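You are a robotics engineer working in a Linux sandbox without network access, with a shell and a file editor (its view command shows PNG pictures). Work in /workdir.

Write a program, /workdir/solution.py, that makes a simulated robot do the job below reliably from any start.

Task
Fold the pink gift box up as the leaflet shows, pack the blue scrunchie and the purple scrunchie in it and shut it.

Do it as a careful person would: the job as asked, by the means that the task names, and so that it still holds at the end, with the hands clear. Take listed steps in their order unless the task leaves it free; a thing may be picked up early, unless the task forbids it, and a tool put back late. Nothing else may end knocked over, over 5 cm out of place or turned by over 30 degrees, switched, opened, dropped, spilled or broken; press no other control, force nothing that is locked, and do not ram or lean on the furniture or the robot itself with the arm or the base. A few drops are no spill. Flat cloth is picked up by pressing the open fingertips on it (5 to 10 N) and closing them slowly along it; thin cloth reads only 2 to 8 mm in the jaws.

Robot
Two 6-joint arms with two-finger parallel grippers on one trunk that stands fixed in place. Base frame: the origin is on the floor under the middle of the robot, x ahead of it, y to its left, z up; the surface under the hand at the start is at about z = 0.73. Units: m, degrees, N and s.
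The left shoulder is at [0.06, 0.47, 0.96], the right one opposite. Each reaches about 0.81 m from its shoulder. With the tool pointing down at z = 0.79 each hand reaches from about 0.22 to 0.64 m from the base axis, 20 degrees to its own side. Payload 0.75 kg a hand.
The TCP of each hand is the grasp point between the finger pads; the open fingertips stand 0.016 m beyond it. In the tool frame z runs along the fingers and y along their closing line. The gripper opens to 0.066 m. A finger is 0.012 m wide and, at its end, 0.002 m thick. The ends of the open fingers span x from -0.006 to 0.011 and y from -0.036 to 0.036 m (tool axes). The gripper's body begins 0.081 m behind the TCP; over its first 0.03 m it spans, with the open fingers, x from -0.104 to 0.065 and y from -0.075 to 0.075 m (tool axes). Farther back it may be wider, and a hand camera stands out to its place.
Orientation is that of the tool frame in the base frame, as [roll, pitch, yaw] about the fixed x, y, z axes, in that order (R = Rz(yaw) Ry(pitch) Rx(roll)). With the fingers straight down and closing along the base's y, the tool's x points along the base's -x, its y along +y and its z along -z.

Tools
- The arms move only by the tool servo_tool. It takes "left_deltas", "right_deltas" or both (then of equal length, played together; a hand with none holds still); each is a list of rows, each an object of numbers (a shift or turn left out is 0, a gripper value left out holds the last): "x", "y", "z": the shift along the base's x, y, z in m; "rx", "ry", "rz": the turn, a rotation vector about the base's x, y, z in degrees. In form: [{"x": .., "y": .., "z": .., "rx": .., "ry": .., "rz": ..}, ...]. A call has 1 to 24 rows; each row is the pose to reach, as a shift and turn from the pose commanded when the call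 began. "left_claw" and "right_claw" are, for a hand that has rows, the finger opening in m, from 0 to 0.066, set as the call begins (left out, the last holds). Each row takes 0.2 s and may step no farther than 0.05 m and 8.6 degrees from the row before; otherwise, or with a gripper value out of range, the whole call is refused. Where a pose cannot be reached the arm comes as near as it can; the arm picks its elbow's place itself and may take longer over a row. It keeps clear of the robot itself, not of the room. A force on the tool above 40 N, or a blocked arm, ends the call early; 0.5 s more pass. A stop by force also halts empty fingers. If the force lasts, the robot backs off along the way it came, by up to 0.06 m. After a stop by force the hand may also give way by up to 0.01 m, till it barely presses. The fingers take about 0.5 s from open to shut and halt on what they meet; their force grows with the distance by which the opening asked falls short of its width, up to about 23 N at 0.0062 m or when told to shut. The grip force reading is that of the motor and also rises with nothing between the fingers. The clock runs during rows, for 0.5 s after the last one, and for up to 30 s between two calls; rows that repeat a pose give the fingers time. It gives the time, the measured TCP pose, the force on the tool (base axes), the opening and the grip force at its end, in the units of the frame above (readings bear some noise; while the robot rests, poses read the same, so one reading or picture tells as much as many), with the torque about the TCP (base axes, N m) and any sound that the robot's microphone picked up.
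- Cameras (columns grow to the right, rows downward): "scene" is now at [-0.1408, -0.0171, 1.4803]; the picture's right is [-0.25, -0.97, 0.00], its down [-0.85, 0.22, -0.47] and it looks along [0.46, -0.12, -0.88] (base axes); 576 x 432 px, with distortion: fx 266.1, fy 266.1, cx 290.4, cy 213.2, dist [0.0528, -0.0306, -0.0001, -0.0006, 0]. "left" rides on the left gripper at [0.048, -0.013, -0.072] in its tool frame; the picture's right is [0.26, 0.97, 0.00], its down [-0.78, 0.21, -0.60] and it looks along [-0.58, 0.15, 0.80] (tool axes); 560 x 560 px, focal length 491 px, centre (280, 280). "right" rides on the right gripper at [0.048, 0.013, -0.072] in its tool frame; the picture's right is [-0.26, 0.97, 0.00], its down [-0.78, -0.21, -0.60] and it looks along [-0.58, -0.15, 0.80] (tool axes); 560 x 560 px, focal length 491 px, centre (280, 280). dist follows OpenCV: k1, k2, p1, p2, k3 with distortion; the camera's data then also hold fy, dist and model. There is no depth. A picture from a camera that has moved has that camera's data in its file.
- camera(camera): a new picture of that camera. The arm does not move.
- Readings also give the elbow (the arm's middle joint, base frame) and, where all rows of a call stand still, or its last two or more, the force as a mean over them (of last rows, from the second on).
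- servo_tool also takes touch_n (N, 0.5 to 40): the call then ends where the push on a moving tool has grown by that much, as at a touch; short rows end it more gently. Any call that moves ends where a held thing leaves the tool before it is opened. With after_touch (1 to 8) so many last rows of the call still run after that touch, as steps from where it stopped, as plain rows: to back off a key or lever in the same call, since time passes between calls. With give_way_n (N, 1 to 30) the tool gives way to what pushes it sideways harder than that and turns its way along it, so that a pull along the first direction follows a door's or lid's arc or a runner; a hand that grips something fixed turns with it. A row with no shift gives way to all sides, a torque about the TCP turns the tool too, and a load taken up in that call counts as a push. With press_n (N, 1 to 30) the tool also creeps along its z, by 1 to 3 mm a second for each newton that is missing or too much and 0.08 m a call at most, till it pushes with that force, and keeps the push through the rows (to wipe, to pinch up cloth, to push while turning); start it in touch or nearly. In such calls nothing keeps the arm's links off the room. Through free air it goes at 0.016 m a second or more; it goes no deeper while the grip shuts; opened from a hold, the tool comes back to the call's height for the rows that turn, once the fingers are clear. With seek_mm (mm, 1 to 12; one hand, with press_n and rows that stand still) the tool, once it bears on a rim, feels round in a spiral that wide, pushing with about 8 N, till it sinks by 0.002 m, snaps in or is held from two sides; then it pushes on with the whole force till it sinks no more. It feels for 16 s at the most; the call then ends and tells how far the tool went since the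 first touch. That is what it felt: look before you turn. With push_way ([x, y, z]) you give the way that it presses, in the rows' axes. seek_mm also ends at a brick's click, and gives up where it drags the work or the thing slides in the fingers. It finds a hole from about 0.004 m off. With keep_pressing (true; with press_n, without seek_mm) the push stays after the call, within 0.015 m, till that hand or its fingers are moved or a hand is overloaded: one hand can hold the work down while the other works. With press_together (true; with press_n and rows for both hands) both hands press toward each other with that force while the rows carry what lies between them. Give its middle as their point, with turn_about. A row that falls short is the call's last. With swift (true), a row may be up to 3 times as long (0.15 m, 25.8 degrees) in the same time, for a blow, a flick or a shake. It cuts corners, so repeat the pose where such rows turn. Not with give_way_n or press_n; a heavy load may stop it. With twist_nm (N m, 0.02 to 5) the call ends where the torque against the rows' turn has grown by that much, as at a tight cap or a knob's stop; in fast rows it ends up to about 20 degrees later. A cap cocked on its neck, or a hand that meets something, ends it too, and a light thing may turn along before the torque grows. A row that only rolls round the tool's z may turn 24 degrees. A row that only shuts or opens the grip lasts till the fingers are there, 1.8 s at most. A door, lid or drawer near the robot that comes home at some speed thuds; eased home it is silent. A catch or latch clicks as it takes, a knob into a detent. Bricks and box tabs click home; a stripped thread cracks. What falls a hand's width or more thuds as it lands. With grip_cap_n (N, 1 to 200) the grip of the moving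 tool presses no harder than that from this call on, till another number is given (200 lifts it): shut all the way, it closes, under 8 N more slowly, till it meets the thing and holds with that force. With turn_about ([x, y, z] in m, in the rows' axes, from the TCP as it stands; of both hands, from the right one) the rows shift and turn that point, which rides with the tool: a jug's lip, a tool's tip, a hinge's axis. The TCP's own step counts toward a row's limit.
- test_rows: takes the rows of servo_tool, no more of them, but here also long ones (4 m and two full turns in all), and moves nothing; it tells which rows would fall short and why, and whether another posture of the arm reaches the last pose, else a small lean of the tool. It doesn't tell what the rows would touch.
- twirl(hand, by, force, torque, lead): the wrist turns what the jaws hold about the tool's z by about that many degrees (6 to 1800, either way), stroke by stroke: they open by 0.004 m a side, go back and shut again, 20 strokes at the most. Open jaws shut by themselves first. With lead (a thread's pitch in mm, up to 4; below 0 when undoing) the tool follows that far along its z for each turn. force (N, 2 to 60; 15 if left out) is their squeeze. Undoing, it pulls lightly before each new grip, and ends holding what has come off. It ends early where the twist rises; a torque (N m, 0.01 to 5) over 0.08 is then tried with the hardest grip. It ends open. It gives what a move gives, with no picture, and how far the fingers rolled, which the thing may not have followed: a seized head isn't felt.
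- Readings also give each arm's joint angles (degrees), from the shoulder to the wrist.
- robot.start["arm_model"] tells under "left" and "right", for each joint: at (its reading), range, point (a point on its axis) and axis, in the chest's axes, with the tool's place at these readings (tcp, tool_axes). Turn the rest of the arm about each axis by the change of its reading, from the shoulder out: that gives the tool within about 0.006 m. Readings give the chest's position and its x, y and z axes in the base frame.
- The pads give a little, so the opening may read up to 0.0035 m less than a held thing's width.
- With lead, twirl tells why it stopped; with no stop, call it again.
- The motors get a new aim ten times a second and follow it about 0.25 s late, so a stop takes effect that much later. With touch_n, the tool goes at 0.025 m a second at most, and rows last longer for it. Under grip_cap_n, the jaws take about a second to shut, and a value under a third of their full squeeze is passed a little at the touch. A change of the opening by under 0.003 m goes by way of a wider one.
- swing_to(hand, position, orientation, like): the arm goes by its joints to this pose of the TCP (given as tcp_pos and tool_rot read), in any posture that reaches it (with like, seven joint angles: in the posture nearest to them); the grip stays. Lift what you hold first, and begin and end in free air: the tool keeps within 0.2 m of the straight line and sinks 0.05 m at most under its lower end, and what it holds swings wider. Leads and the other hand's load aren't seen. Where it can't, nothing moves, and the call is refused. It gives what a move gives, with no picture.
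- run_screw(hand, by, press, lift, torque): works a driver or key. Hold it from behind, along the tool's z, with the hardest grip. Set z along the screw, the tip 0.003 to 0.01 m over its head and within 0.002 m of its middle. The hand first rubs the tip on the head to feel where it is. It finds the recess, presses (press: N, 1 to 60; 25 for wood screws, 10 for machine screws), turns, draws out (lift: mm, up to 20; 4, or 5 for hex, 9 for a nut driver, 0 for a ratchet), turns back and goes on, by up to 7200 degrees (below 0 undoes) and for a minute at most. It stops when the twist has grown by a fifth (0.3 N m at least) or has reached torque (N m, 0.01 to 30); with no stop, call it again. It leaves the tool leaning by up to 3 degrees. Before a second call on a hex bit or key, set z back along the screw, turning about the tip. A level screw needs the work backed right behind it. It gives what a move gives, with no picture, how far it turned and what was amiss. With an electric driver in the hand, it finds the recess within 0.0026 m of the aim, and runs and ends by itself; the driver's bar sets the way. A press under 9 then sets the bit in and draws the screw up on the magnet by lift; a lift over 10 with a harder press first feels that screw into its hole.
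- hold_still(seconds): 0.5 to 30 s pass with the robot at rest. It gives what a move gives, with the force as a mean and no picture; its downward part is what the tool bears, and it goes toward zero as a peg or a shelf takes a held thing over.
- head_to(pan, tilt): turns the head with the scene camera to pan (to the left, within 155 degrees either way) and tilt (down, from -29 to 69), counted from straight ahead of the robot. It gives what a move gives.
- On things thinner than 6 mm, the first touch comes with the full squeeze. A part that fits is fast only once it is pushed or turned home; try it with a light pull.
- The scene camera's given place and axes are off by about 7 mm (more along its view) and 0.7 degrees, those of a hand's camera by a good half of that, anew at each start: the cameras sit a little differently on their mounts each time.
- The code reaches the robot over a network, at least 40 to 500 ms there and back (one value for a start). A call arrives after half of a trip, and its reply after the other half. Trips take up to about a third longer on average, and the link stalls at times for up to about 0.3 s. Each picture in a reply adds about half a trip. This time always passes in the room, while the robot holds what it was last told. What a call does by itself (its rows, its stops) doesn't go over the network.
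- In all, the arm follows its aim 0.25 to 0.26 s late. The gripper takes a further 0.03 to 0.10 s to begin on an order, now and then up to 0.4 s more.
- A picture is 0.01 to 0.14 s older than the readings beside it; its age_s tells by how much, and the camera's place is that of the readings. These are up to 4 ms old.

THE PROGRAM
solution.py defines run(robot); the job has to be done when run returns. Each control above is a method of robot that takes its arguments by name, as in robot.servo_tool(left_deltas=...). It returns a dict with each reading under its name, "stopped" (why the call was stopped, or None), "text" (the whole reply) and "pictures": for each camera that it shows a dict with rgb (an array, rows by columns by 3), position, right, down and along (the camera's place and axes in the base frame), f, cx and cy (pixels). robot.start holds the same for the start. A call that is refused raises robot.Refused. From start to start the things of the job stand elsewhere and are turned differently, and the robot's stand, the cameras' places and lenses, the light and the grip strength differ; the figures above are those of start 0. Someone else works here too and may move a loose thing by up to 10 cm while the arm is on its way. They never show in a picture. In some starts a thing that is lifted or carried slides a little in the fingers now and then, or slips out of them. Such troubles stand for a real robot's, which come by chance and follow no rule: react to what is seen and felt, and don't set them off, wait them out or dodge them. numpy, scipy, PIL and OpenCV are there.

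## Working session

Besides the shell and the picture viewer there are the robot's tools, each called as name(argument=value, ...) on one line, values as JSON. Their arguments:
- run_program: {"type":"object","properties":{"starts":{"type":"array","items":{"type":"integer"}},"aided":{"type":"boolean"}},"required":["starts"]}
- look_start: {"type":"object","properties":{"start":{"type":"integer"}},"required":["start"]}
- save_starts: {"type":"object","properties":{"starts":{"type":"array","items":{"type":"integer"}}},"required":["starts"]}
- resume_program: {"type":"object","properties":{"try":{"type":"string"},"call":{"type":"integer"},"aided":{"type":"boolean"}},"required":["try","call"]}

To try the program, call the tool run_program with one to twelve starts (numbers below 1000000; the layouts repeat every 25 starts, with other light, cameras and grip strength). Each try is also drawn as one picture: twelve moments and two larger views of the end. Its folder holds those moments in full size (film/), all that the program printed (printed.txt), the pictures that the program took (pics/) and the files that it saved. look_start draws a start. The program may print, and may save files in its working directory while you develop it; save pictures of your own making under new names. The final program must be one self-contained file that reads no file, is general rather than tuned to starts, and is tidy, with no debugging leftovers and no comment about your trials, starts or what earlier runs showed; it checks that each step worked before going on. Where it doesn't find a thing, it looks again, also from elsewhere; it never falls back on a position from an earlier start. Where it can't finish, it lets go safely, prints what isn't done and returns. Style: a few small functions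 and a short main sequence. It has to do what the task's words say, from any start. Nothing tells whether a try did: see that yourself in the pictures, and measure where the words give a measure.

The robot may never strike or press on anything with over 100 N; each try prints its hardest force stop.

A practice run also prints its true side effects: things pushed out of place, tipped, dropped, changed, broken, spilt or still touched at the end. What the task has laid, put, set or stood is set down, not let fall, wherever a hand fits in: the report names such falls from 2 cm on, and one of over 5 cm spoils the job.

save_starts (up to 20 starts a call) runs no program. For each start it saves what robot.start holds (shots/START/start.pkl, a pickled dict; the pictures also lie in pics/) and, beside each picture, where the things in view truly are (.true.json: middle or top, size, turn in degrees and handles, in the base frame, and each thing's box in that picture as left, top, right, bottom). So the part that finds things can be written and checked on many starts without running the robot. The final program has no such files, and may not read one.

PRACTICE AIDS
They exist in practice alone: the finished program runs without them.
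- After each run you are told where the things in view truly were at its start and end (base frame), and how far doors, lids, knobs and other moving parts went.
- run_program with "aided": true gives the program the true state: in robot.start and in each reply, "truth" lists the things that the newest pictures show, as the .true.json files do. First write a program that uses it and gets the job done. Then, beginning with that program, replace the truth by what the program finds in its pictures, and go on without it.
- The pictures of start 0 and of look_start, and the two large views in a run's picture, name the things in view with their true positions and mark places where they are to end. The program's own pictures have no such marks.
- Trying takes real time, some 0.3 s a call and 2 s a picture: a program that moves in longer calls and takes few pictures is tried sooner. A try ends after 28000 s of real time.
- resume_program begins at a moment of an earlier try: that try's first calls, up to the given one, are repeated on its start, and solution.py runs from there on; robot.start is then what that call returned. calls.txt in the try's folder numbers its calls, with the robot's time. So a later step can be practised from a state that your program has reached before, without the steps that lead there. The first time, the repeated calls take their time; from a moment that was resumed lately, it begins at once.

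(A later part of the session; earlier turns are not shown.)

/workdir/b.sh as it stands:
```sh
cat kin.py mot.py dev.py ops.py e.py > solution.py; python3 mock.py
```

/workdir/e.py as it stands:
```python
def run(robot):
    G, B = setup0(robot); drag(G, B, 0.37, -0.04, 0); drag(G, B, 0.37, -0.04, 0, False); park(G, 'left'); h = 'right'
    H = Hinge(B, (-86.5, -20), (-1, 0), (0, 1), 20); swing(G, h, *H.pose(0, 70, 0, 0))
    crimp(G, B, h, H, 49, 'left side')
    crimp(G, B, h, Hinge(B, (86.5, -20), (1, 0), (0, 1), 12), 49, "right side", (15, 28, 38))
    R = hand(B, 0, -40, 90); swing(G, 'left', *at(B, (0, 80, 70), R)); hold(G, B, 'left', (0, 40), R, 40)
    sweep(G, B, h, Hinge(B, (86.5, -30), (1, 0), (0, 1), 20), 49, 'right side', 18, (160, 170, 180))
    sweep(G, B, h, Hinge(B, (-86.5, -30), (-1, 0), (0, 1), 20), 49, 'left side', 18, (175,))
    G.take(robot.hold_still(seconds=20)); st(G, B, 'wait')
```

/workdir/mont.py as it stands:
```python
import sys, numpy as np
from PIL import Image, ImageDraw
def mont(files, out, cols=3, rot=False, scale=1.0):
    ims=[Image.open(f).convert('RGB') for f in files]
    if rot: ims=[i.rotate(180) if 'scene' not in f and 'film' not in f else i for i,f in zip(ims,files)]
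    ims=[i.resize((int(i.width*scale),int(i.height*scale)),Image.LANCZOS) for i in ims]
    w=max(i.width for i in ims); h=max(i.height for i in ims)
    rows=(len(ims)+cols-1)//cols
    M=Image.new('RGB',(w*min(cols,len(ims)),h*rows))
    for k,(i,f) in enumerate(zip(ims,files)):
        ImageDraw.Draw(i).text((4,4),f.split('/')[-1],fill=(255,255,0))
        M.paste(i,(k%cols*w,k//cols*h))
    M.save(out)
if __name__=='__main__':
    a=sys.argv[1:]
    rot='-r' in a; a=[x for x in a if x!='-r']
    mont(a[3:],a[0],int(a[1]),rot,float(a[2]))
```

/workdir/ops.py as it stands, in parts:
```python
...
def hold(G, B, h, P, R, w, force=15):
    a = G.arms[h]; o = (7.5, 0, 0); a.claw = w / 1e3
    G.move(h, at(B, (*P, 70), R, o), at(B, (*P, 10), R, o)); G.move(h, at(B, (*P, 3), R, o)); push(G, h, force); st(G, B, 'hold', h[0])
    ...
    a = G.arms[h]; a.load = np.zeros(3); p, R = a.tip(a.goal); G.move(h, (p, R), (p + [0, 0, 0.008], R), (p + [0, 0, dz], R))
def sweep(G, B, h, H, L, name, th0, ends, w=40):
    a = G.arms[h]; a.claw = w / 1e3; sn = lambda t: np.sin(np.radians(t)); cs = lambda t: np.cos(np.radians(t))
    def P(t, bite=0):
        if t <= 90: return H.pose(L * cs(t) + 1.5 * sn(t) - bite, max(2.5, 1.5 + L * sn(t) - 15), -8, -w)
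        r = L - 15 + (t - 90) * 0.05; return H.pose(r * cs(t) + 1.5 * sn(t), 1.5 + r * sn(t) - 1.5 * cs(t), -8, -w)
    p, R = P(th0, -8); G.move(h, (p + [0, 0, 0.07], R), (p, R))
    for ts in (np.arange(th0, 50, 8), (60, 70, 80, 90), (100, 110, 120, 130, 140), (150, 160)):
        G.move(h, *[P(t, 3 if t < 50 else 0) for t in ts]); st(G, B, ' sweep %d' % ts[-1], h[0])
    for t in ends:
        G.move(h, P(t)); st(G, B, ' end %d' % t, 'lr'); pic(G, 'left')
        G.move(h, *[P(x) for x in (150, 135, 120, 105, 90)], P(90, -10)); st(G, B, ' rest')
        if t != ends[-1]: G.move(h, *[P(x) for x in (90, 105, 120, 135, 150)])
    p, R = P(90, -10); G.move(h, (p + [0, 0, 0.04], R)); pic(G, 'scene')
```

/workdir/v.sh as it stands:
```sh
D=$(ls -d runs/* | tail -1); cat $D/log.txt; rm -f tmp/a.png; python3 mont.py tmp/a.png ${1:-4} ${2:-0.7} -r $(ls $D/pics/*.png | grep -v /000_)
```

```bash
cd /workdir && sed -i 's/0.37, -0.04, 0/0.385, -0.05, 0/g; s/R = hand(B, 0, -40, 90)/R = hand(B, 0, -35, 180)/; s/(0, 40), R, 40)/(0, 40), R, 0)/; s/(-86.5, -30), (-1, 0), (0, 1), 20)/(-86.5, -30), (-1, 0), (0, 1), 15)/' e.py && sed -i 's/def hold(G, B, h, P, R, w, force=15):\n//; s/a = G.arms\[h\]; o = (7.5, 0, 0); a.claw = w \/ 1e3/a = G.arms[h]; o = (2.5, 0, 0); a.claw = w \/ 1e3/; s/def sweep(G, B, h, H, L, name, th0, ends, w=40)/def sweep(G, B, h, H, L, name, th0, ends, w=60)/; s/- 15), -8, -w)/- 15), -4, -w)/; s/cs(t), -8, -w)/cs(t), -4, -w)/' ops.py && sh b.sh
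```

```text
MOCK run:248>sweep:236 {'c': '9 mm R block - L rail'}
MOCK run:248>sweep:238 {'c': '9 mm R block - L rail'}
MOCK run:248>sweep:238 {'c': '5 mm R block - L rail'}
MOCK run:248>sweep:238 {'c': '2 mm R block - L rail'}
MOCK run:249>sweep:236 {'c': '3 mm R block - L rail'}
MOCK run:249>sweep:236 {'c': '2 mm R block - L rail'}
MOCK run:249>sweep:238 {'c': '1 mm R block - L rail'}
mock ok 63 calls
```

```bash
cd /workdir && sed -i 's/R = hand(B, 0, -35, 180)/R = hand(B, 0, -40, 180)/; s/(0, 40), R, 0)/(0, 50), R, 0)/; s/86.5, -30)/86.5, -45)/g' e.py && sh b.sh
```

```text
MOCK run:247>hold:226>push:181 {'c': '2 mm left rail table'}
mock ok 63 calls
```

run_program(starts=[0], aided=true)

```text
start 0: the program ran to its end; ended at 112 s after 73 calls; force stops 0; side effects: order box is still touched; picture: runs/020_start0/film.png
truly, at the start (base frame, m): pink gift box middle [0.405, -0.042, 0.731], turned 16.0 degrees; blue scrunchie middle [0.563, 0.213, 0.739], turned -127.0 degrees; pink gift box inside top [0.404, -0.041, 0.733], turned 16.0 degrees; purple scrunchie middle [0.506, -0.358, 0.739], turned -65.0 degrees; pink gift box lid middle [0.357, 0.123, 0.731], turned to -0.0 degrees (shut 90.0, open 0.0); pink gift box lid flap middle [0.336, 0.199, 0.731], turned to 0.0 degrees (shut 90.0, open 0.0); pink gift box left lid wing middle [0.26, 0.098, 0.731], turned to 0.0 degrees (shut 90.0, open 0.0); pink gift box back wall middle [0.38, 0.043, 0.731], turned to -0.0 degrees (shut 90.0, open 0.0); pink gift box inner wall middle [0.445, -0.181, 0.731], turned to -0.0 degrees (shut 90.0, open 0.0); pink gift box right lid wing middle [0.453, 0.154, 0.731], turned to 0.0 degrees (shut 90.0, open 0.0); pink gift box wall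 top middle [0.437, -0.154, 0.731], turned to -0.0 degrees (shut 90.0, open 0.0); pink gift box left back ear middle [0.274, 0.012, 0.731], turned to 0.0 degrees (shut 90.0, open 0.0); pink gift box left front ear middle [0.323, -0.159, 0.731], turned to -0.0 degrees (shut 90.0, open 0.0); pink gift box front wall middle [0.429, -0.128, 0.731], turned to -0.0 degrees (shut 90.0, open 0.0); pink gift box right back ear middle [0.487, 0.073, 0.731], turned to 0.0 degrees (shut 90.0, open 0.0); pink gift box left side middle [0.298, -0.073, 0.731], turned to -0.0 degrees (shut 90.0, open 0.0)
truly, at the end (base frame, m): pink gift box middle [0.365, -0.044, 0.731], turned 3.0 degrees; blue scrunchie middle [0.563, 0.213, 0.739], turned -127.0 degrees; pink gift box inside top [0.365, -0.042, 0.733], turned 3.0 degrees; purple scrunchie middle [0.506, -0.358, 0.739], turned -65.0 degrees; pink gift box back wall middle [0.36, 0.045, 0.731], turned to 0.1 degrees (shut 90.0, open 0.0); pink gift box lid middle [0.355, 0.128, 0.732], turned to -0.1 degrees (shut 90.0, open 0.0); pink gift box right back ear middle [0.471, 0.051, 0.732], turned to 0.4 degrees (shut 90.0, open 0.0); pink gift box left back ear middle [0.251, 0.038, 0.74], turned to 0.0 degrees (shut 90.0, open 0.0); pink gift box right side middle [0.476, -0.038, 0.732], turned to 0.1 degrees (shut 90.0, open 0.0); pink gift box left side middle [0.256, -0.05, 0.741], turned to 21.7 degrees (shut 90.0, open 0.0); pink gift box left front ear middle [0.261, -0.14, 0.741], turned to 0.1 degrees (shut 90.0, open 0.0); pink gift box right lid wing middle [0.455, 0.137, 0.732], turned to 0.1 degrees (shut 90.0, open 0.0); pink gift box left lid wing middle [0.255, 0.125, 0.732], turned to 0.1 degrees (shut 90.0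, open 0.0); pink gift box front wall middle [0.37, -0.133, 0.732], turned to -0.0 degrees (shut 90.0, open 0.0); pink gift box wall top middle [0.372, -0.16, 0.732], turned to 0.3 degrees (shut 90.0, open 0.0); pink gift box inner wall middle [0.374, -0.188, 0.732], turned to 0.1 degrees (shut 90.0, open 0.0)
truly, parts that move: pink gift box lid turns from 90 (shut) to 0 (open) degrees: -0 at the start, -0.1 to 0.1 on the way, -0.1 at the end; pink gift box lid flap turns from 90 (shut) to 0 (open) degrees: 0 at the start, 0 to 0.2 on the way, 0.2 at the end; pink gift box left lid wing turns from 90 (shut) to 0 (open) degrees: 0 at the start, 0 to 0.2 on the way, 0.1 at the end; pink gift box back wall turns from 90 (shut) to 0 (open) degrees: -0 at the start, -0.1 to 0.1 on the way, 0.1 at the end; pink gift box inner wall turns from 90 (shut) to 0 (open) degrees: -0 at the start, -0 to 0.1 on the way, 0.1 at the end; pink gift box right lid wing turns from 90 (shut) to 0 (open) degrees: 0 at the start, 0 to 0.1 on the way, 0.1 at the end; pink gift box wall top turns from 90 (shut) to 0 (open) degrees: -0 at the start, -0 to 0.3 on the way, 0.3 at the end; pink gift box left back ear turns from 90 (shut) to 0 (open) degrees: 0 at the start, 0 to 0 on the way, 0 at the end
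```

```bash
cd /workdir && sh v.sh 4 0.65
```

```text
5 pressed l lag[-1.   0.2 -0.2] F[ 2. -2. 10.] r lag[-2.5 -0.2 -0.2] F[ 2.  1. 12.] box [0.405, -0.042, 0.731] 16.0 t0 
6 dragged l lag[-6.5 -2.8 -0.4] F[-11.   8.  14.] r lag[ 1.1 -3.  -0.5] F[ 9.  6. -2.] box [0.407, -0.048, 0.732] 10.0 t0 
8 off box [0.408, -0.047, 0.732] 9.0 t0 
11 pressed l lag[-1.   1.5 -0.3] F[ 1. -3. 13.] r lag[-0.4 -0.7 -0.1] F[ 5.  3. 13.] box [0.408, -0.048, 0.731] 9.0 t0 
12 dragged l lag[-4.4 -0.9 -0.4] F[-10.   8.  15.] r lag[ 2.1 -3.4 -0.5] F[10.  5. -1.] box [0.404, -0.049, 0.732] 8.0 t0 
14 off box [0.405, -0.05, 0.732] 8.0 t0 
 down 0.1/w65.2/g0/F13/[-13.5  -0.5   3. ]
 shut 0.1/w58.8/g9/F22/[-8.2 -0.3  2.4]
 crimp 15 21.6/w57.5/g8/F23/[-9.6  2.1  3.4]
 crimp 30 39.7/w55.6/g8/F24/[-10.    3.    5.2]
 crimp 40 51.9/w53.7/g8/F25/[-10.3   3.8   5.9]
28 crimped box [0.405, -0.048, 0.731] 8.0 t0 Ls=22
STOP None ['right hand out of reach, approached as far as the arm can: row 12 (row 12: joint 2 at its end (1 is at the shoulder); short by 0.01 m and 0.0 degrees)']
 down -0.1/w65.8/g0/F8/[-19.1  -3.9   6.9]
STOP None ['right hand out of reach, approached as far as the arm can: row 1 (row 1: joint 2 at its end (1 is at the shoulder); short by 0.022 m and 3.0 degrees)']
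 shut -0.1/w19.5/g2/F6/[ 7.2 -6.7  4.8]
 crimp 15 -0.0/w0.0/g18/F-5/[-11.4  -6.4   7.1]
 crimp 28 -0.0/w0.0/g19/F-5/[-20.9  -7.7   5.6]
 crimp 38 -0.0/w0.0/g18/F-6/[-20.   -7.    5.4]
40 crimped box [0.365, -0.044, 0.732] 3.0 t0 
44 hold l lag[-0.2 -0.2 -0.2] F[-1. -0. 16.] box [0.365, -0.044, 0.731] 3.0 t0 Ls=22
46  sweep 42 r lag[ 8.9  5.8 31.3] F[13.  9. -4.] box [0.365, -0.044, 0.731] 3.0 t0 Ls=22
47  sweep 90 r lag[ 8.3  4.6 31.7] F[11.  8. -3.] box [0.365, -0.044, 0.731] 3.0 t0 Ls=22
48  sweep 140 r lag[ 7.9  4.3 31.4] F[11.  8. -3.] box [0.365, -0.044, 0.731] 3.0 t0 Ls=22
49  sweep 160 r lag[ 4.7  1.9 30.6] F[3. 1. 4.] box [0.365, -0.044, 0.731] 3.0 t0 Ls=22
50  end 160 l lag[-0.1 -0.4 -0.3] F[-3.  4. 20.] r lag[ 4.3  1.9 29.8] F[2. 0. 3.] box [0.365, -0.044, 0.731] 3.0 t0 Ls=22
52  rest box [0.365, -0.044, 0.731] 3.0 t0 Ls=22
54  end 170 l lag[-0.1 -0.4 -0.3] F[-2.  4. 20.] r lag[ 6.5  4.  31.2] F[3. 1. 3.] box [0.365, -0.044, 0.731] 3.0 t0 Ls=22
56  rest box [0.365, -0.044, 0.731] 3.0 t0 Ls=22
58  end 180 l lag[-0.1 -0.4 -0.3] F[-3.  2. 19.] r lag[ 6.7  4.3 30.7] F[4. 1. 2.] box [0.365, -0.044, 0.731] 3.0 t0 Ls=22
60  rest box [0.365, -0.044, 0.731] 3.0 t0 Ls=22
64  sweep 42 r lag[ 6.8  4.4 30.1] F[-1. -1. -6.] box [0.365, -0.044, 0.731] 3.0 t0 Ls=22
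65  sweep 90 r lag[ 6.9  2.4 29.6] F[-7. -7.  0.] box [0.365, -0.044, 0.731] 3.0 t0 Ls=22
66  sweep 140 r lag[ 6.7  3.3 30. ] F[-7. -6.  2.] box [0.365, -0.044, 0.731] 3.0 t0 Ls=22
67  sweep 160 r lag[ 5.2  2.8 30. ] F[-6. -6.  2.] box [0.365, -0.044, 0.731] 3.0 t0 Ls=22
68  end 175 l lag[-0.  -0.5 -0.3] F[-1.  2. 19.] r lag[ 5.6  2.7 30.5] F[-6. -6.  3.] box [0.365, -0.044, 0.731] 3.0 t0 Ls=22
70  rest box [0.365, -0.044, 0.731] 3.0 t0 Ls=22
73 wait box [0.365, -0.044, 0.731] 3.0 t0 Ls=22
```

View /workdir/tmp/a.png

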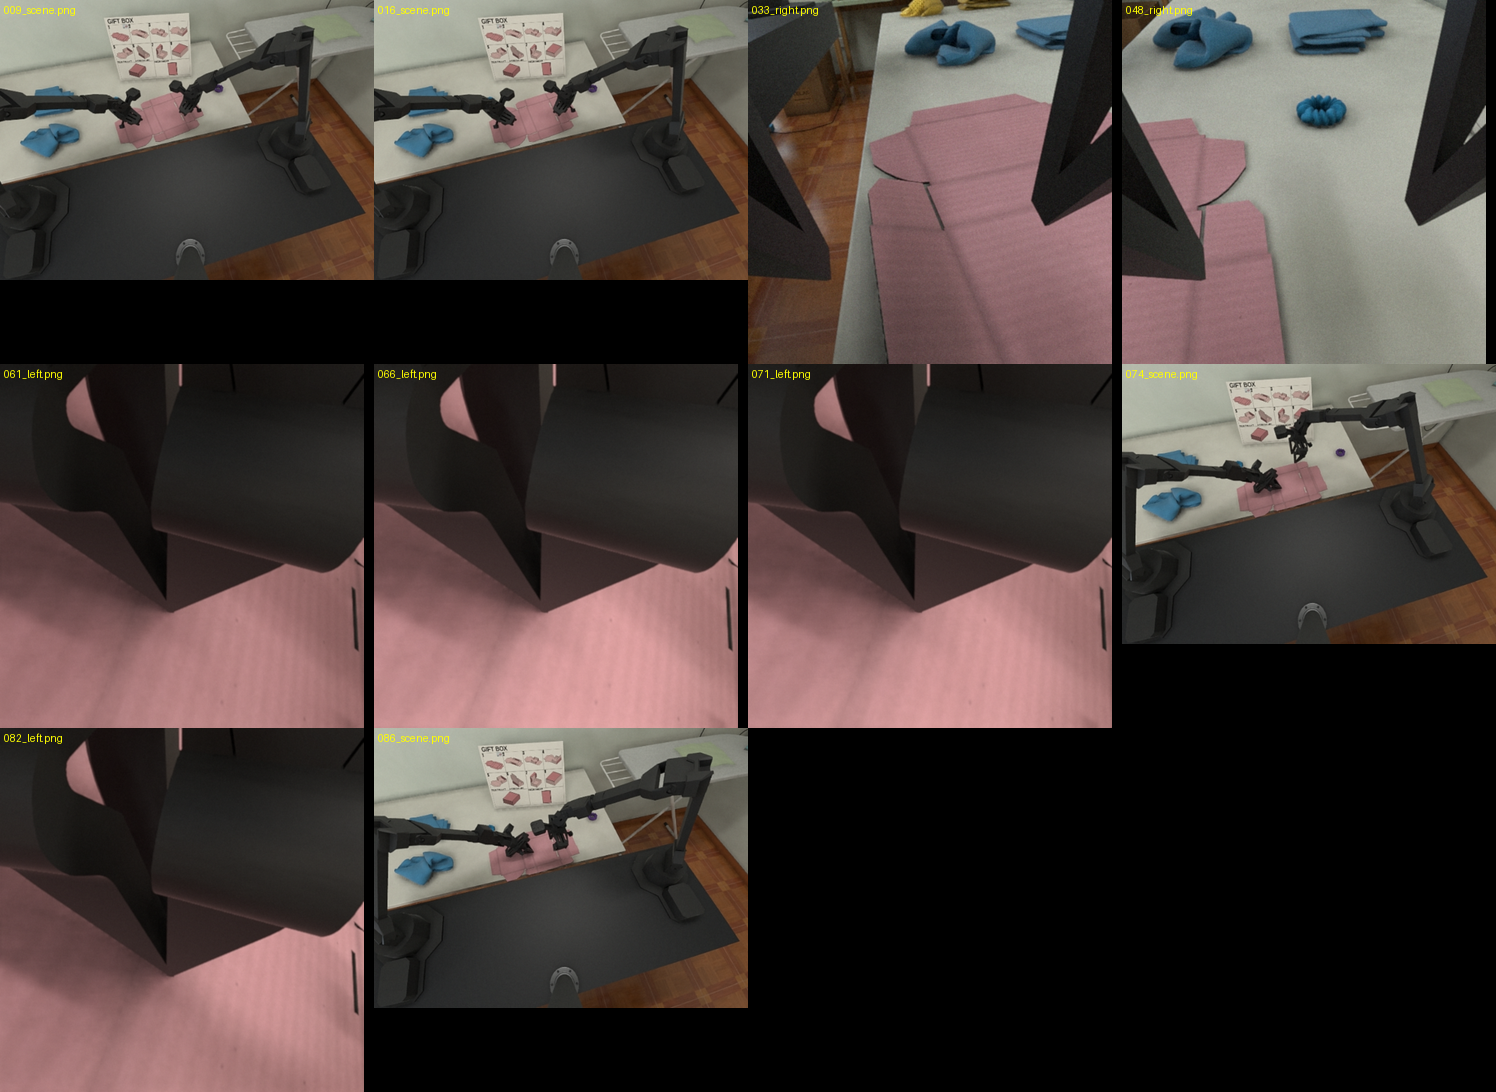

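```bash
cd /workdir; ls; cat kin.py mot.py
```

```text
an1.py
an2.py
an3.py
an4.py
an5.py
b.sh
ba.py
ba2.py
body.py
dev.py
e.py
flat.py
kin.py
lib0.py
mock.py
mont.py
mot.py
ops.py
pics
rect0.py
runs
shots
solution.py
start0
tips.py
tmp
v.sh
import numpy as np
from scipy.spatial.transform import Rotation as Rot
SH = {'left': np.array([0.06, 0.47, 0.96]), 'right': np.array([0.06, -0.47, 0.96])}
L1, L2, L3, OFF = 0.30594, 0.300, 0.1997, np.arctan2(0.06, 0.3)
def Rx(a): c, s = np.cos(a), np.sin(a); return np.array([[1, 0, 0], [0, c, -s], [0, s, c]])
def Ry(a): c, s = np.cos(a), np.sin(a); return np.array([[c, 0, s], [0, 1, 0], [-s, 0, c]])
def Rz(a): c, s = np.cos(a), np.sin(a); return np.array([[c, -s, 0], [s, c, 0], [0, 0, 1]])
TOOL = Ry(np.pi / 2)
MIR = {'left': np.array([-1, 1, 1, -1, 1, -1]), 'right': np.ones(6)}
def joints(r, h):
    return np.radians(np.array(r[h + '_joint angles'])[[0, 1, 3, 4, 5, 6]]) * MIR[h]
def fk(h, q, full=False):
    R1 = Rz(q[0]); R2 = R1 @ Ry(q[1]); e = SH[h] + R2 @ np.array([0.06, 0, 0.3])
    R3 = R2 @ Ry(q[2] - np.pi / 2); w = e + R3[:, 0] * L2
    R4 = R3 @ Rx(q[3]); R5 = R4 @ Ry(q[4]); R6 = R5 @ Rx(q[5]); p = w + R5[:, 0] * L3
    if not full: return p, R6 @ TOOL
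    ax = [R1[:, 2], R2[:, 1], R3[:, 1], R3[:, 0], R5[:, 1], R5[:, 0]]; pt = [SH[h], SH[h], e, w, w, w]
    J = np.array([np.r_[np.cross(a, p - o), a] for a, o in zip(ax, pt)]).T
    return p, R6 @ TOOL, J, e, w
def ik(h, p, R, near=None):
    R6 = R @ TOOL.T; w = p - R6[:, 0] * L3 - SH[h]
    q0 = np.arctan2(w[1], w[0]); rr = np.hypot(w[0], w[1]); d = np.linalg.norm(w)
    if d > L1 + L2 - 1e-4: return None
    a = np.arccos((L1 ** 2 + d * d - L2 ** 2) / (2 * L1 * d)); b = np.arccos((L1 ** 2 + L2 ** 2 - d * d) / (2 * L1 * L2))
    q1 = np.arctan2(rr, w[2]) - a - OFF; q2 = np.pi - b + OFF
    M = (Rz(q0) @ Ry(q1 + q2 - np.pi / 2)).T @ R6
    q4 = np.arccos(np.clip(M[0, 0], -1, 1)); q3 = np.arctan2(M[1, 0], -M[2, 0]); q5 = np.arctan2(M[0, 1], M[0, 2])
    q = np.array([q0, q1, q2, q3, q4, q5])
    if near is not None:
        wrap = lambda x: (x + np.pi) % (2 * np.pi) - np.pi
        alt = np.array([q0, q1, q2, wrap(q3 + np.pi), -q4, wrap(q5 + np.pi)])
        if np.abs(alt - near).sum() < np.abs(q - near).sum(): q = alt
    return q
def pose(r, h):
    return np.array(r[h + '_tcp_pos']), Rot.from_euler('xyz', r[h + '_tool_rot'], degrees=True).as_matrix()
def grav(h,q):
    p,R,J,e,w=fk(h,q,True); tau=np.zeros(6)
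    ax=J[3:].T; pts=[SH[h],SH[h],e,w,w,w]
    for m,c,n in((0.8,(SH[h]+e)/2+(e-SH[h])*.15,2),(0.75,(e+w)/2,3),(0.9,w+(p-w)*.4,5)):
        for j in range(n): tau[j]+=np.cross(c-pts[j],[0,0,-9.81*m])@ax[j]
    return tau
TIP = 0.019
KP = np.array([180, 250, 400, 65, 105, 12.])
def rotvec(R): return Rot.from_matrix(R).as_rotvec()
def rotm(v): return Rot.from_rotvec(v).as_matrix()
def aim(az, tilt, roll=0.0):
    return Rz(np.radians(az)) @ Ry(np.radians(90 - tilt)) @ Rx(np.radians(roll)) @ TOOL

class Arm:
    def __init__(s, name, r):
        s.name = name; s.off = np.zeros(6)
        s.load = np.zeros(3); s.sent = None; s.stale = False; s.bias = np.zeros(3)
        s.read(r); s.cmd = s.q.copy(); s.goal = s.q.copy(); s.side = np.zeros(6); s.claw = 0.066
    def read(s, r):
        q = joints(r, s.name); p, R = pose(r, s.name); p0, R0, J, _, _ = fk(s.name, q, True)
        W = np.array([1e4, 1e4, 1e4, 1500, 1500, 1500]); A = J * W[:, None]
        s.q = q + np.linalg.solve(A.T @ A + np.eye(6) * 1500 ** 2, A.T @ (W * np.r_[p - p0, rotvec(R @ R0.T)]))
        s.force = np.array(r[s.name + "_contact_force"]); s.moment = np.array(r[s.name + "_moment"]); s.width = r[s.name + '_width']
    def tip(s, q=None):
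        p, R = fk(s.name, (s.q if q is None else q) + s.off)
        return p + R[:, 2] * TIP + s.bias, R
    def solve(s, p, R, near):
        q = ik(s.name, p - s.bias - R[:, 2] * TIP, R, near + s.off)
        if q is None: raise RuntimeError('out of reach %s %s' % (s.name, p * 1e3))
        return q - s.off
    def drive(s, q):
        s.goal = q; g = grav(s.name, q); _, R, J, _, _ = fk(s.name, q, True)
        q = q + J.T @ np.r_[s.load, np.cross(R[:, 2] * TIP, s.load)] / KP
        if s.sent is not None: s.side = np.clip(s.side + (q - s.sent) / np.radians(0.1), -1, 1)
        s.sent = q
        sag = [0, -0.2 - 0.155 * g[1], -0.08 * g[2], -2.4 * g[3], -0.12, 0]
        band = [0.15, 0.43 + 0.09 * g[1], 0.42, 0.05, 0.18, 0.15]
        return q + np.radians(sag + band * s.side)

class Rig:
    def __init__(s, robot):
        s.robot = robot; s.r = robot.start; s.log = []; s.n = 0
        s.arms = {h: Arm(h, s.r) for h in SH}
    def calls(s): return s.n
    def take(s, r):
        s.r = r; s.n += 1
        if 'left_width' not in r: return r
        for a in s.arms.values(): a.read(r)
        s.log.append({h: (a.cmd.copy(), a.goal.copy(), a.q.copy(), np.r_[a.force, a.moment], a.side.copy()) for h, a in s.arms.items()})
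        if r['stopped']:
            for a in s.arms.values(): a.goal = a.q.copy(); a.load = np.zeros(3); a.stale = True
        if r['stopped'] or 'out of reach' in r['text']: log('STOP', r['stopped'], [l for l in r['text'].split('\n') if 'reach' in l])
        return r
    def swing(s, h, q):
        a = s.arms[h]; a.sent = a.q; a.stale = False; a.cmd = a.drive(q); p, R = fk(h, a.cmd)
        like = np.insert(np.degrees(a.cmd * MIR[h]), 2, 0)
        return s.take(s.robot.swing_to(hand=h, position=p.tolist(), orientation=Rot.from_matrix(R).as_euler('xyz', degrees=True).tolist(), like=like.tolist()))
    def play(s, paths, **kw):
        for h in paths:
            if s.arms[h].stale: s.swing(h, s.arms[h].q)
        arms = [s.arms[h] for h in paths]; cmds = [[a.cmd for a in arms]]
        for i in range(max(map(len, paths.values()))):
            new = [a.drive(p[min(i, len(p) - 1)]) for a, p in zip(arms, paths.values())]; old = cmds[-1]; n = 1
            for a, u, v in zip(arms, old, new):
                (p0, R0), (p1, R1) = fk(a.name, u), fk(a.name, v)
                n = max(n, int(np.linalg.norm(p1 - p0) / 0.04) + 1, int(np.linalg.norm(rotvec(R1 @ R0.T)) / np.radians(7.5)) + 1)
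            cmds += [[u + (v - u) * t / n for u, v in zip(old, new)] for t in range(1, n + 1)]
        for k in range(1, len(cmds), 24):
            args = {}
            for i, a in enumerate(arms):
                p0, R0 = fk(a.name, a.cmd); rows = []
                for c in cmds[k:k + 24]:
                    a.cmd = c[i]; p, R = fk(a.name, a.cmd)
                    rows.append(dict(zip(('x', 'y', 'z', 'rx', 'ry', 'rz'), np.r_[p - p0, np.degrees(rotvec(R @ R0.T))].tolist())))
                args[a.name + '_deltas'] = rows; args[a.name + '_claw'] = a.claw
            if s.take(s.robot.servo_tool(**args, **kw))['stopped']: return False
        return True
    def line(s, h, poses, step=0.025, turn=5.0):
        a = s.arms[h]; p0, R0 = a.tip(a.goal); q = a.goal; out = []
        for p, R in poses:
            p = np.array(p, float); R = R0 if R is None else R; v = rotvec(R @ R0.T)
            n = int(max(1, np.ceil(np.linalg.norm(p - p0) / step), np.ceil(np.degrees(np.linalg.norm(v)) / turn)))
            for t in np.arange(1, n + 1) / n:
                q = a.solve(p0 + (p - p0) * t, rotm(v * t) @ R0, q); out.append(q)
            p0, R0 = p, R
        return out
    def jline(s, h, q):
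        a = s.arms[h]
        for n in range(1, 100):
            path = [a.goal + (q - a.goal) * t / n for t in range(n + 1)]; P = [fk(h, x) for x in path]
            if all(np.linalg.norm(u[0] - v[0]) < 0.028 and np.linalg.norm(rotvec(u[1] @ v[1].T)) < np.radians(5.5) for u, v in zip(P, P[1:])) and np.abs(q - a.goal).max() / n < np.radians(8): return path[1:]
    def move(s, h, *poses, step=0.025, claw=None, **kw):
        if claw is not None: s.arms[h].claw = claw
        return s.play({h: s.line(h, poses, step)}, **kw)
```

```bash
cd /workdir; cat dev.py ops.py e.py; cat b.sh v.sh
```

```text
import pickle, cv2
np.set_printoptions(precision=1, suppress=True, linewidth=200)
def log(*a):
    with open('log.txt', 'a') as f: print(*a, file=f)
SHORT = {'left side':'Ls','right side':'Rs','left front ear':'Lfe','right front ear':'Rfe','left back ear':'Lbe','right back ear':'Rbe','front wall':'F','wall top':'T','inner wall':'I','back wall':'B','lid':'lid','lid flap':'flap','left lid wing':'Lw','right lid wing':'Rw'}
def tr(r):
    T = {t['name'][14:]: t for t in r.get('truth', []) if t['name'].startswith('pink')}
    b = T.get('')
    return (('box %s %s t%s ' % (b['centre'], b['yaw'], b['tilt'])) if b else '') + ' '.join('%s=%.0f' % (SHORT[k], T[k]['now']) for k in SHORT if k in T and abs(T[k]['now']) > 0.6)
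class Box:
    def __init__(s, x, y, yaw): s.o = np.array([x, y, 0.73]); s.yaw = yaw; s.R = Rz(np.radians(yaw))
    def w(s, X, Y, Z): return s.o + s.R @ np.array([X, Y, Z]) / 1e3
    def b(s, p): return s.R.T @ (p - s.o) * 1e3
    def aim(s, az, tilt, roll=0): return aim(az + s.yaw, tilt, roll)
def st(G, B, tag='', hs=()):
    log(G.calls(), tag, *['%s lag%s F%s' % (h[0], B.b(a.tip()[0]) - B.b(a.tip(a.goal)[0]), (B.R.T @ a.force).round(0)) for h, a in G.arms.items() if h[0] in hs], tr(G.r))
def pic(G, *cams):
    for c in cams: G.take(G.robot.camera(camera=c))
def setup0(robot):
    G = Rig(robot)
    G.arms['left'].off = np.radians([1.39, 0.35 - .04 * 6.5, -0.49 + .33, -3.15, 1.2, 0]); G.arms['right'].off = np.radians([0.65, -1.75 + .08 * 6.5, 1.22 + .066, 0, -2.73, 1.62])
    G.arms['left'].bias[2] = .0052; G.arms['right'].bias[2] = -.0027
    return G, Box(0.405, -0.042, 16.1)
def swing(G, h, p, R):
    a = G.arms[h]; G.swing(h, a.solve(p, R, a.q))
def hand(B, lx, ly, caz):
    """fingers lean toward (lx, ly) degrees; tool x (camera side) toward azimuth caz, box frame"""
    z = np.array([np.tan(np.radians(lx)), np.tan(np.radians(ly)), -1]); z /= np.linalg.norm(z)
    y = np.array([np.sin(np.radians(caz)), -np.cos(np.radians(caz)), 0]); y -= z * (y @ z); y /= np.linalg.norm(y)
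    return B.R @ np.c_[np.cross(y, z), y, z]
def at(B, P, R, off=(0, 0, 0)): return B.w(*P) - R @ np.array(off) / 1e3, R
def touch(G, B, h, P, R, o, lag=1.2, z0=8, tag='touch'):
    a = G.arms[h]; G.move(h, at(B, (P[0], P[1], z0 + 4), R, o)); G.move(h, at(B, (P[0], P[1], z0), R, o), step=0.002)
    zs = [B.b(a.tip()[0] + a.tip()[1] @ np.array(o) / 1e3)[2]]; z = z0
    for k in range(14):
        z -= 1.5; G.move(h, at(B, (P[0], P[1], z), R, o)); zs.append(B.b(a.tip()[0] + a.tip()[1] @ np.array(o) / 1e3)[2]); log('  ', tag, z, round(zs[-1], 1), a.force)
        if len(zs) > 2 and zs[-3] - zs[-1] < 3 - lag * 1.5: break
    return z, zs[-1]
def wp(G, B, h, o): a = G.arms[h]; return B.b(a.tip()[0] + a.tip()[1] @ np.array(o) / 1e3)
def rebox(G, B):
    T = {t['name']: t for t in G.r['truth']}; b = T['pink gift box']; yaw = b['yaw']
    if 'pink gift box left side' in T and 'pink gift box right side' in T:
        d = np.subtract(T['pink gift box right side']['pivot'], T['pink gift box left side']['pivot']); yaw = np.degrees(np.arctan2(d[1], d[0]))
    B.__init__(b['centre'][0], b['centre'][1], yaw)
def land(G, B, h, P, R, o, z=9, lag=1.3):
    a = G.arms[h]; a.load = np.zeros(3); G.move(h, at(B, (*P, z + 6), R, o)); G.move(h, at(B, (*P, z), R, o)); ref = wp(G, B, h, o)[2] - z
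    while z > -12:
        z -= 1.5; G.move(h, at(B, (*P, z), R, o)); zm = wp(G, B, h, o)[2]
        if zm - z - min(ref, 0.5) > lag: break
    log('landed', zm, 'cmd', z, a.force); return zm
def push(G, h, fz):
    a = G.arms[h]; a.load = np.array([0, 0, -fz]); G.play({h: [a.goal] * 2})
def ang(G, name): return ([t['now'] for t in G.r['truth'] if t['name'] == 'pink gift box ' + name] + [np.nan])[0]
class Hinge:
    """o: point on the crease (mm, box frame); u: outward; v: the way the fingers lean"""
    def __init__(s, B, o, u, v, lean):
        s.B = B; s.o = np.array([*o, 0.]); s.u = np.array([*u, 0.]); s.v = np.array([*v, 0.]); l = np.radians(lean)
        z = s.v * np.sin(l) - np.array([0, 0, np.cos(l)]); x = -s.v * np.cos(l) - np.array([0, 0, np.sin(l)]); y = np.cross(z, x)
        s.R0 = np.c_[x, y, z]; s.sy = np.sign(y @ s.u); s.ax = np.cross(s.u, [0, 0, 1]); s.cx = 7.5 if lean > 0 else 2.5 if lean == 0 else -2.5
    def R(s, phi): return s.B.R @ rotm(s.ax * np.radians(phi)) @ s.R0
    def fin(s, w): return np.array([s.cx, -s.sy * w / 2, 0])
    def pose(s, d, z, phi, w): return at(s.B, s.o + s.u * d + [0, 0, z], s.R(phi), s.fin(w))
    def where(s, G, h, w): p = wp(G, s.B, h, s.fin(w)) - s.o; return np.array([p @ s.u, p @ s.v, p[2]])
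def park(G, h): swing(G, h, np.array([0.33, 0.36 if h == 'left' else -0.36, 0.93]), aim(-30 if h == 'left' else 30, 10))
def state(G, h, H, name):
    a = G.arms[h]; return '%.1f/w%.1f/g%.0f/F%.0f/%s' % (ang(G, name), a.width * 1e3, G.r[h + '_grip_force'], a.force[2], H.where(G, h, a.width * 1e3))
def both(G, moves, **kw):
    P = {h: G.line(h, m) for h, m in moves.items()}; n = max(map(len, P.values()))
    for h in P:
        Q = np.array([G.arms[h].goal] + P[h]); t = np.linspace(0, len(Q) - 1, n + 1)[1:]
        P[h] = list(np.array([np.interp(t, np.arange(len(Q)), Q[:, j]) for j in range(6)]).T)
    return G.play(P, **kw)
def drag(G, B, x, y, yaw, first=True):
    spots = {'left': (-20, 170), 'right': (-20, -90)}; Rs = {'left': aim(-45, 15), 'right': aim(45, 15)}; o = (7.5, 0, 0)
    for h in spots:
        G.arms[h].claw = 0
        if first: swing(G, h, *at(B, (*spots[h], 50), Rs[h], o))
    both(G, {h: [at(B, (*spots[h], 10), Rs[h], o)] for h in spots}); both(G, {h: [at(B, (*spots[h], 3), Rs[h], o)] for h in spots})
    for h in spots: G.arms[h].load = np.array([0, 0, -8.])
    G.play({h: [G.arms[h].goal] for h in spots}); st(G, B, 'pressed', 'lr')
    Bs = [Box(*(np.array([*B.o[:2], B.yaw]) * (1 - t) + np.array([x, y, yaw]) * t)) for t in np.linspace(0, 1, 5)[1:]]
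    both(G, {h: [at(b, (*spots[h], 3), Rs[h], o) for b in Bs] for h in spots}); B.__init__(x, y, yaw); st(G, B, 'dragged', 'lr')
    for h in spots: G.arms[h].load = np.zeros(3)
    both(G, {h: [at(B, (*spots[h], z), Rs[h], o) for z in (3, 10, 40)] for h in spots}); pic(G, 'scene'); st(G, B, 'off'); rebox(G, B)
def turn(G, h, H, d, phi, w, **kw):
    return G.play({h: G.line(h, [H.pose(d, 3 + 0.06 * max(phi, 0), phi, w)], turn=4)}, **kw)

def crimp(G, B, h, H, L, name, tops=(15, 30, 40), cap=9, P=18):
    a = G.arms[h]; w0 = min(66, L + 20); a.claw = w0 / 1e3; p0 = -np.degrees(3 / w0); d = L + 3 - w0
    G.move(h, H.pose(d, 70, p0, w0), H.pose(d, 10, p0, w0), grip_cap_n=200); G.move(h, H.pose(d, 3, p0, w0)); push(G, h, 6); log(' down', state(G, h, H, name))
    a.claw = 0; a.load = np.array([0, 0, -P]); turn(G, h, H, d, p0, w0 - 4, grip_cap_n=cap); G.play({h: [a.goal] * 2}); log(' shut', state(G, h, H, name))
    for phi in tops: turn(G, h, H, d, phi, a.width * 1e3 - 2); log(' crimp', phi, state(G, h, H, name))
    a.claw = w0 / 1e3; turn(G, h, H, d, phi, w0, grip_cap_n=200); turn(G, h, H, d, 5, w0); a.load = np.zeros(3)
    G.move(h, H.pose(d, 5, 5, w0), H.pose(d, 15, 0, w0), H.pose(d, 70, 0, w0)); pic(G, h); st(G, B, 'crimped'); rebox(G, B)
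def hold(G, B, h, P, R, w, force=15):
    a = G.arms[h]; o = (2.5, 0, 0); a.claw = w / 1e3
    G.move(h, at(B, (*P, 70), R, o), at(B, (*P, 10), R, o)); G.move(h, at(B, (*P, 3), R, o)); push(G, h, force); st(G, B, 'hold', h[0])
def unhold(G, B, h, dz=0.07):
    a = G.arms[h]; a.load = np.zeros(3); p, R = a.tip(a.goal); G.move(h, (p, R), (p + [0, 0, 0.008], R), (p + [0, 0, dz], R))
def sweep(G, B, h, H, L, name, th0, ends, w=60):
    a = G.arms[h]; a.claw = w / 1e3; sn = lambda t: np.sin(np.radians(t)); cs = lambda t: np.cos(np.radians(t))
    def P(t, bite=0):
        if t <= 90: return H.pose(L * cs(t) + 1.5 * sn(t) - bite, max(2.5, 1.5 + L * sn(t) - 15), -4, -w)
        r = L - 15 + (t - 90) * 0.05; return H.pose(r * cs(t) + 1.5 * sn(t), 1.5 + r * sn(t) - 1.5 * cs(t), -4, -w)
    p, R = P(th0, -8); G.move(h, (p + [0, 0, 0.07], R), (p, R))
    for ts in (np.arange(th0, 50, 8), (60, 70, 80, 90), (100, 110, 120, 130, 140), (150, 160)):
        G.move(h, *[P(t, 3 if t < 50 else 0) for t in ts]); st(G, B, ' sweep %d' % ts[-1], h[0])
    for t in ends:
        G.move(h, P(t)); st(G, B, ' end %d' % t, 'lr'); pic(G, 'left')
        G.move(h, *[P(x) for x in (150, 135, 120, 105, 90)], P(90, -10)); st(G, B, ' rest')
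        if t != ends[-1]: G.move(h, *[P(x) for x in (90, 105, 120, 135, 150)])
    p, R = P(90, -10); G.move(h, (p + [0, 0, 0.04], R)); pic(G, 'scene')
def run(robot):
    G, B = setup0(robot); drag(G, B, 0.385, -0.05, 0); drag(G, B, 0.385, -0.05, 0, False); park(G, 'left'); h = 'right'
    H = Hinge(B, (-86.5, -20), (-1, 0), (0, 1), 20); swing(G, h, *H.pose(0, 70, 0, 0))
    crimp(G, B, h, H, 49, 'left side')
    crimp(G, B, h, Hinge(B, (86.5, -20), (1, 0), (0, 1), 12), 49, "right side", (15, 28, 38))
    R = hand(B, 0, -40, 180); swing(G, 'left', *at(B, (0, 80, 70), R)); hold(G, B, 'left', (0, 50), R, 0)
    sweep(G, B, h, Hinge(B, (86.5, -45), (1, 0), (0, 1), 20), 49, 'right side', 18, (160, 170, 180))
    sweep(G, B, h, Hinge(B, (-86.5, -45), (-1, 0), (0, 1), 15), 49, 'left side', 18, (175,))
    G.take(robot.hold_still(seconds=20)); st(G, B, 'wait')
cat kin.py mot.py dev.py ops.py e.py > solution.py; python3 mock.py
D=$(ls -d runs/* | tail -1); cat $D/log.txt; rm -f tmp/a.png; python3 mont.py tmp/a.png ${1:-4} ${2:-0.7} -r $(ls $D/pics/*.png | grep -v /000_)
```

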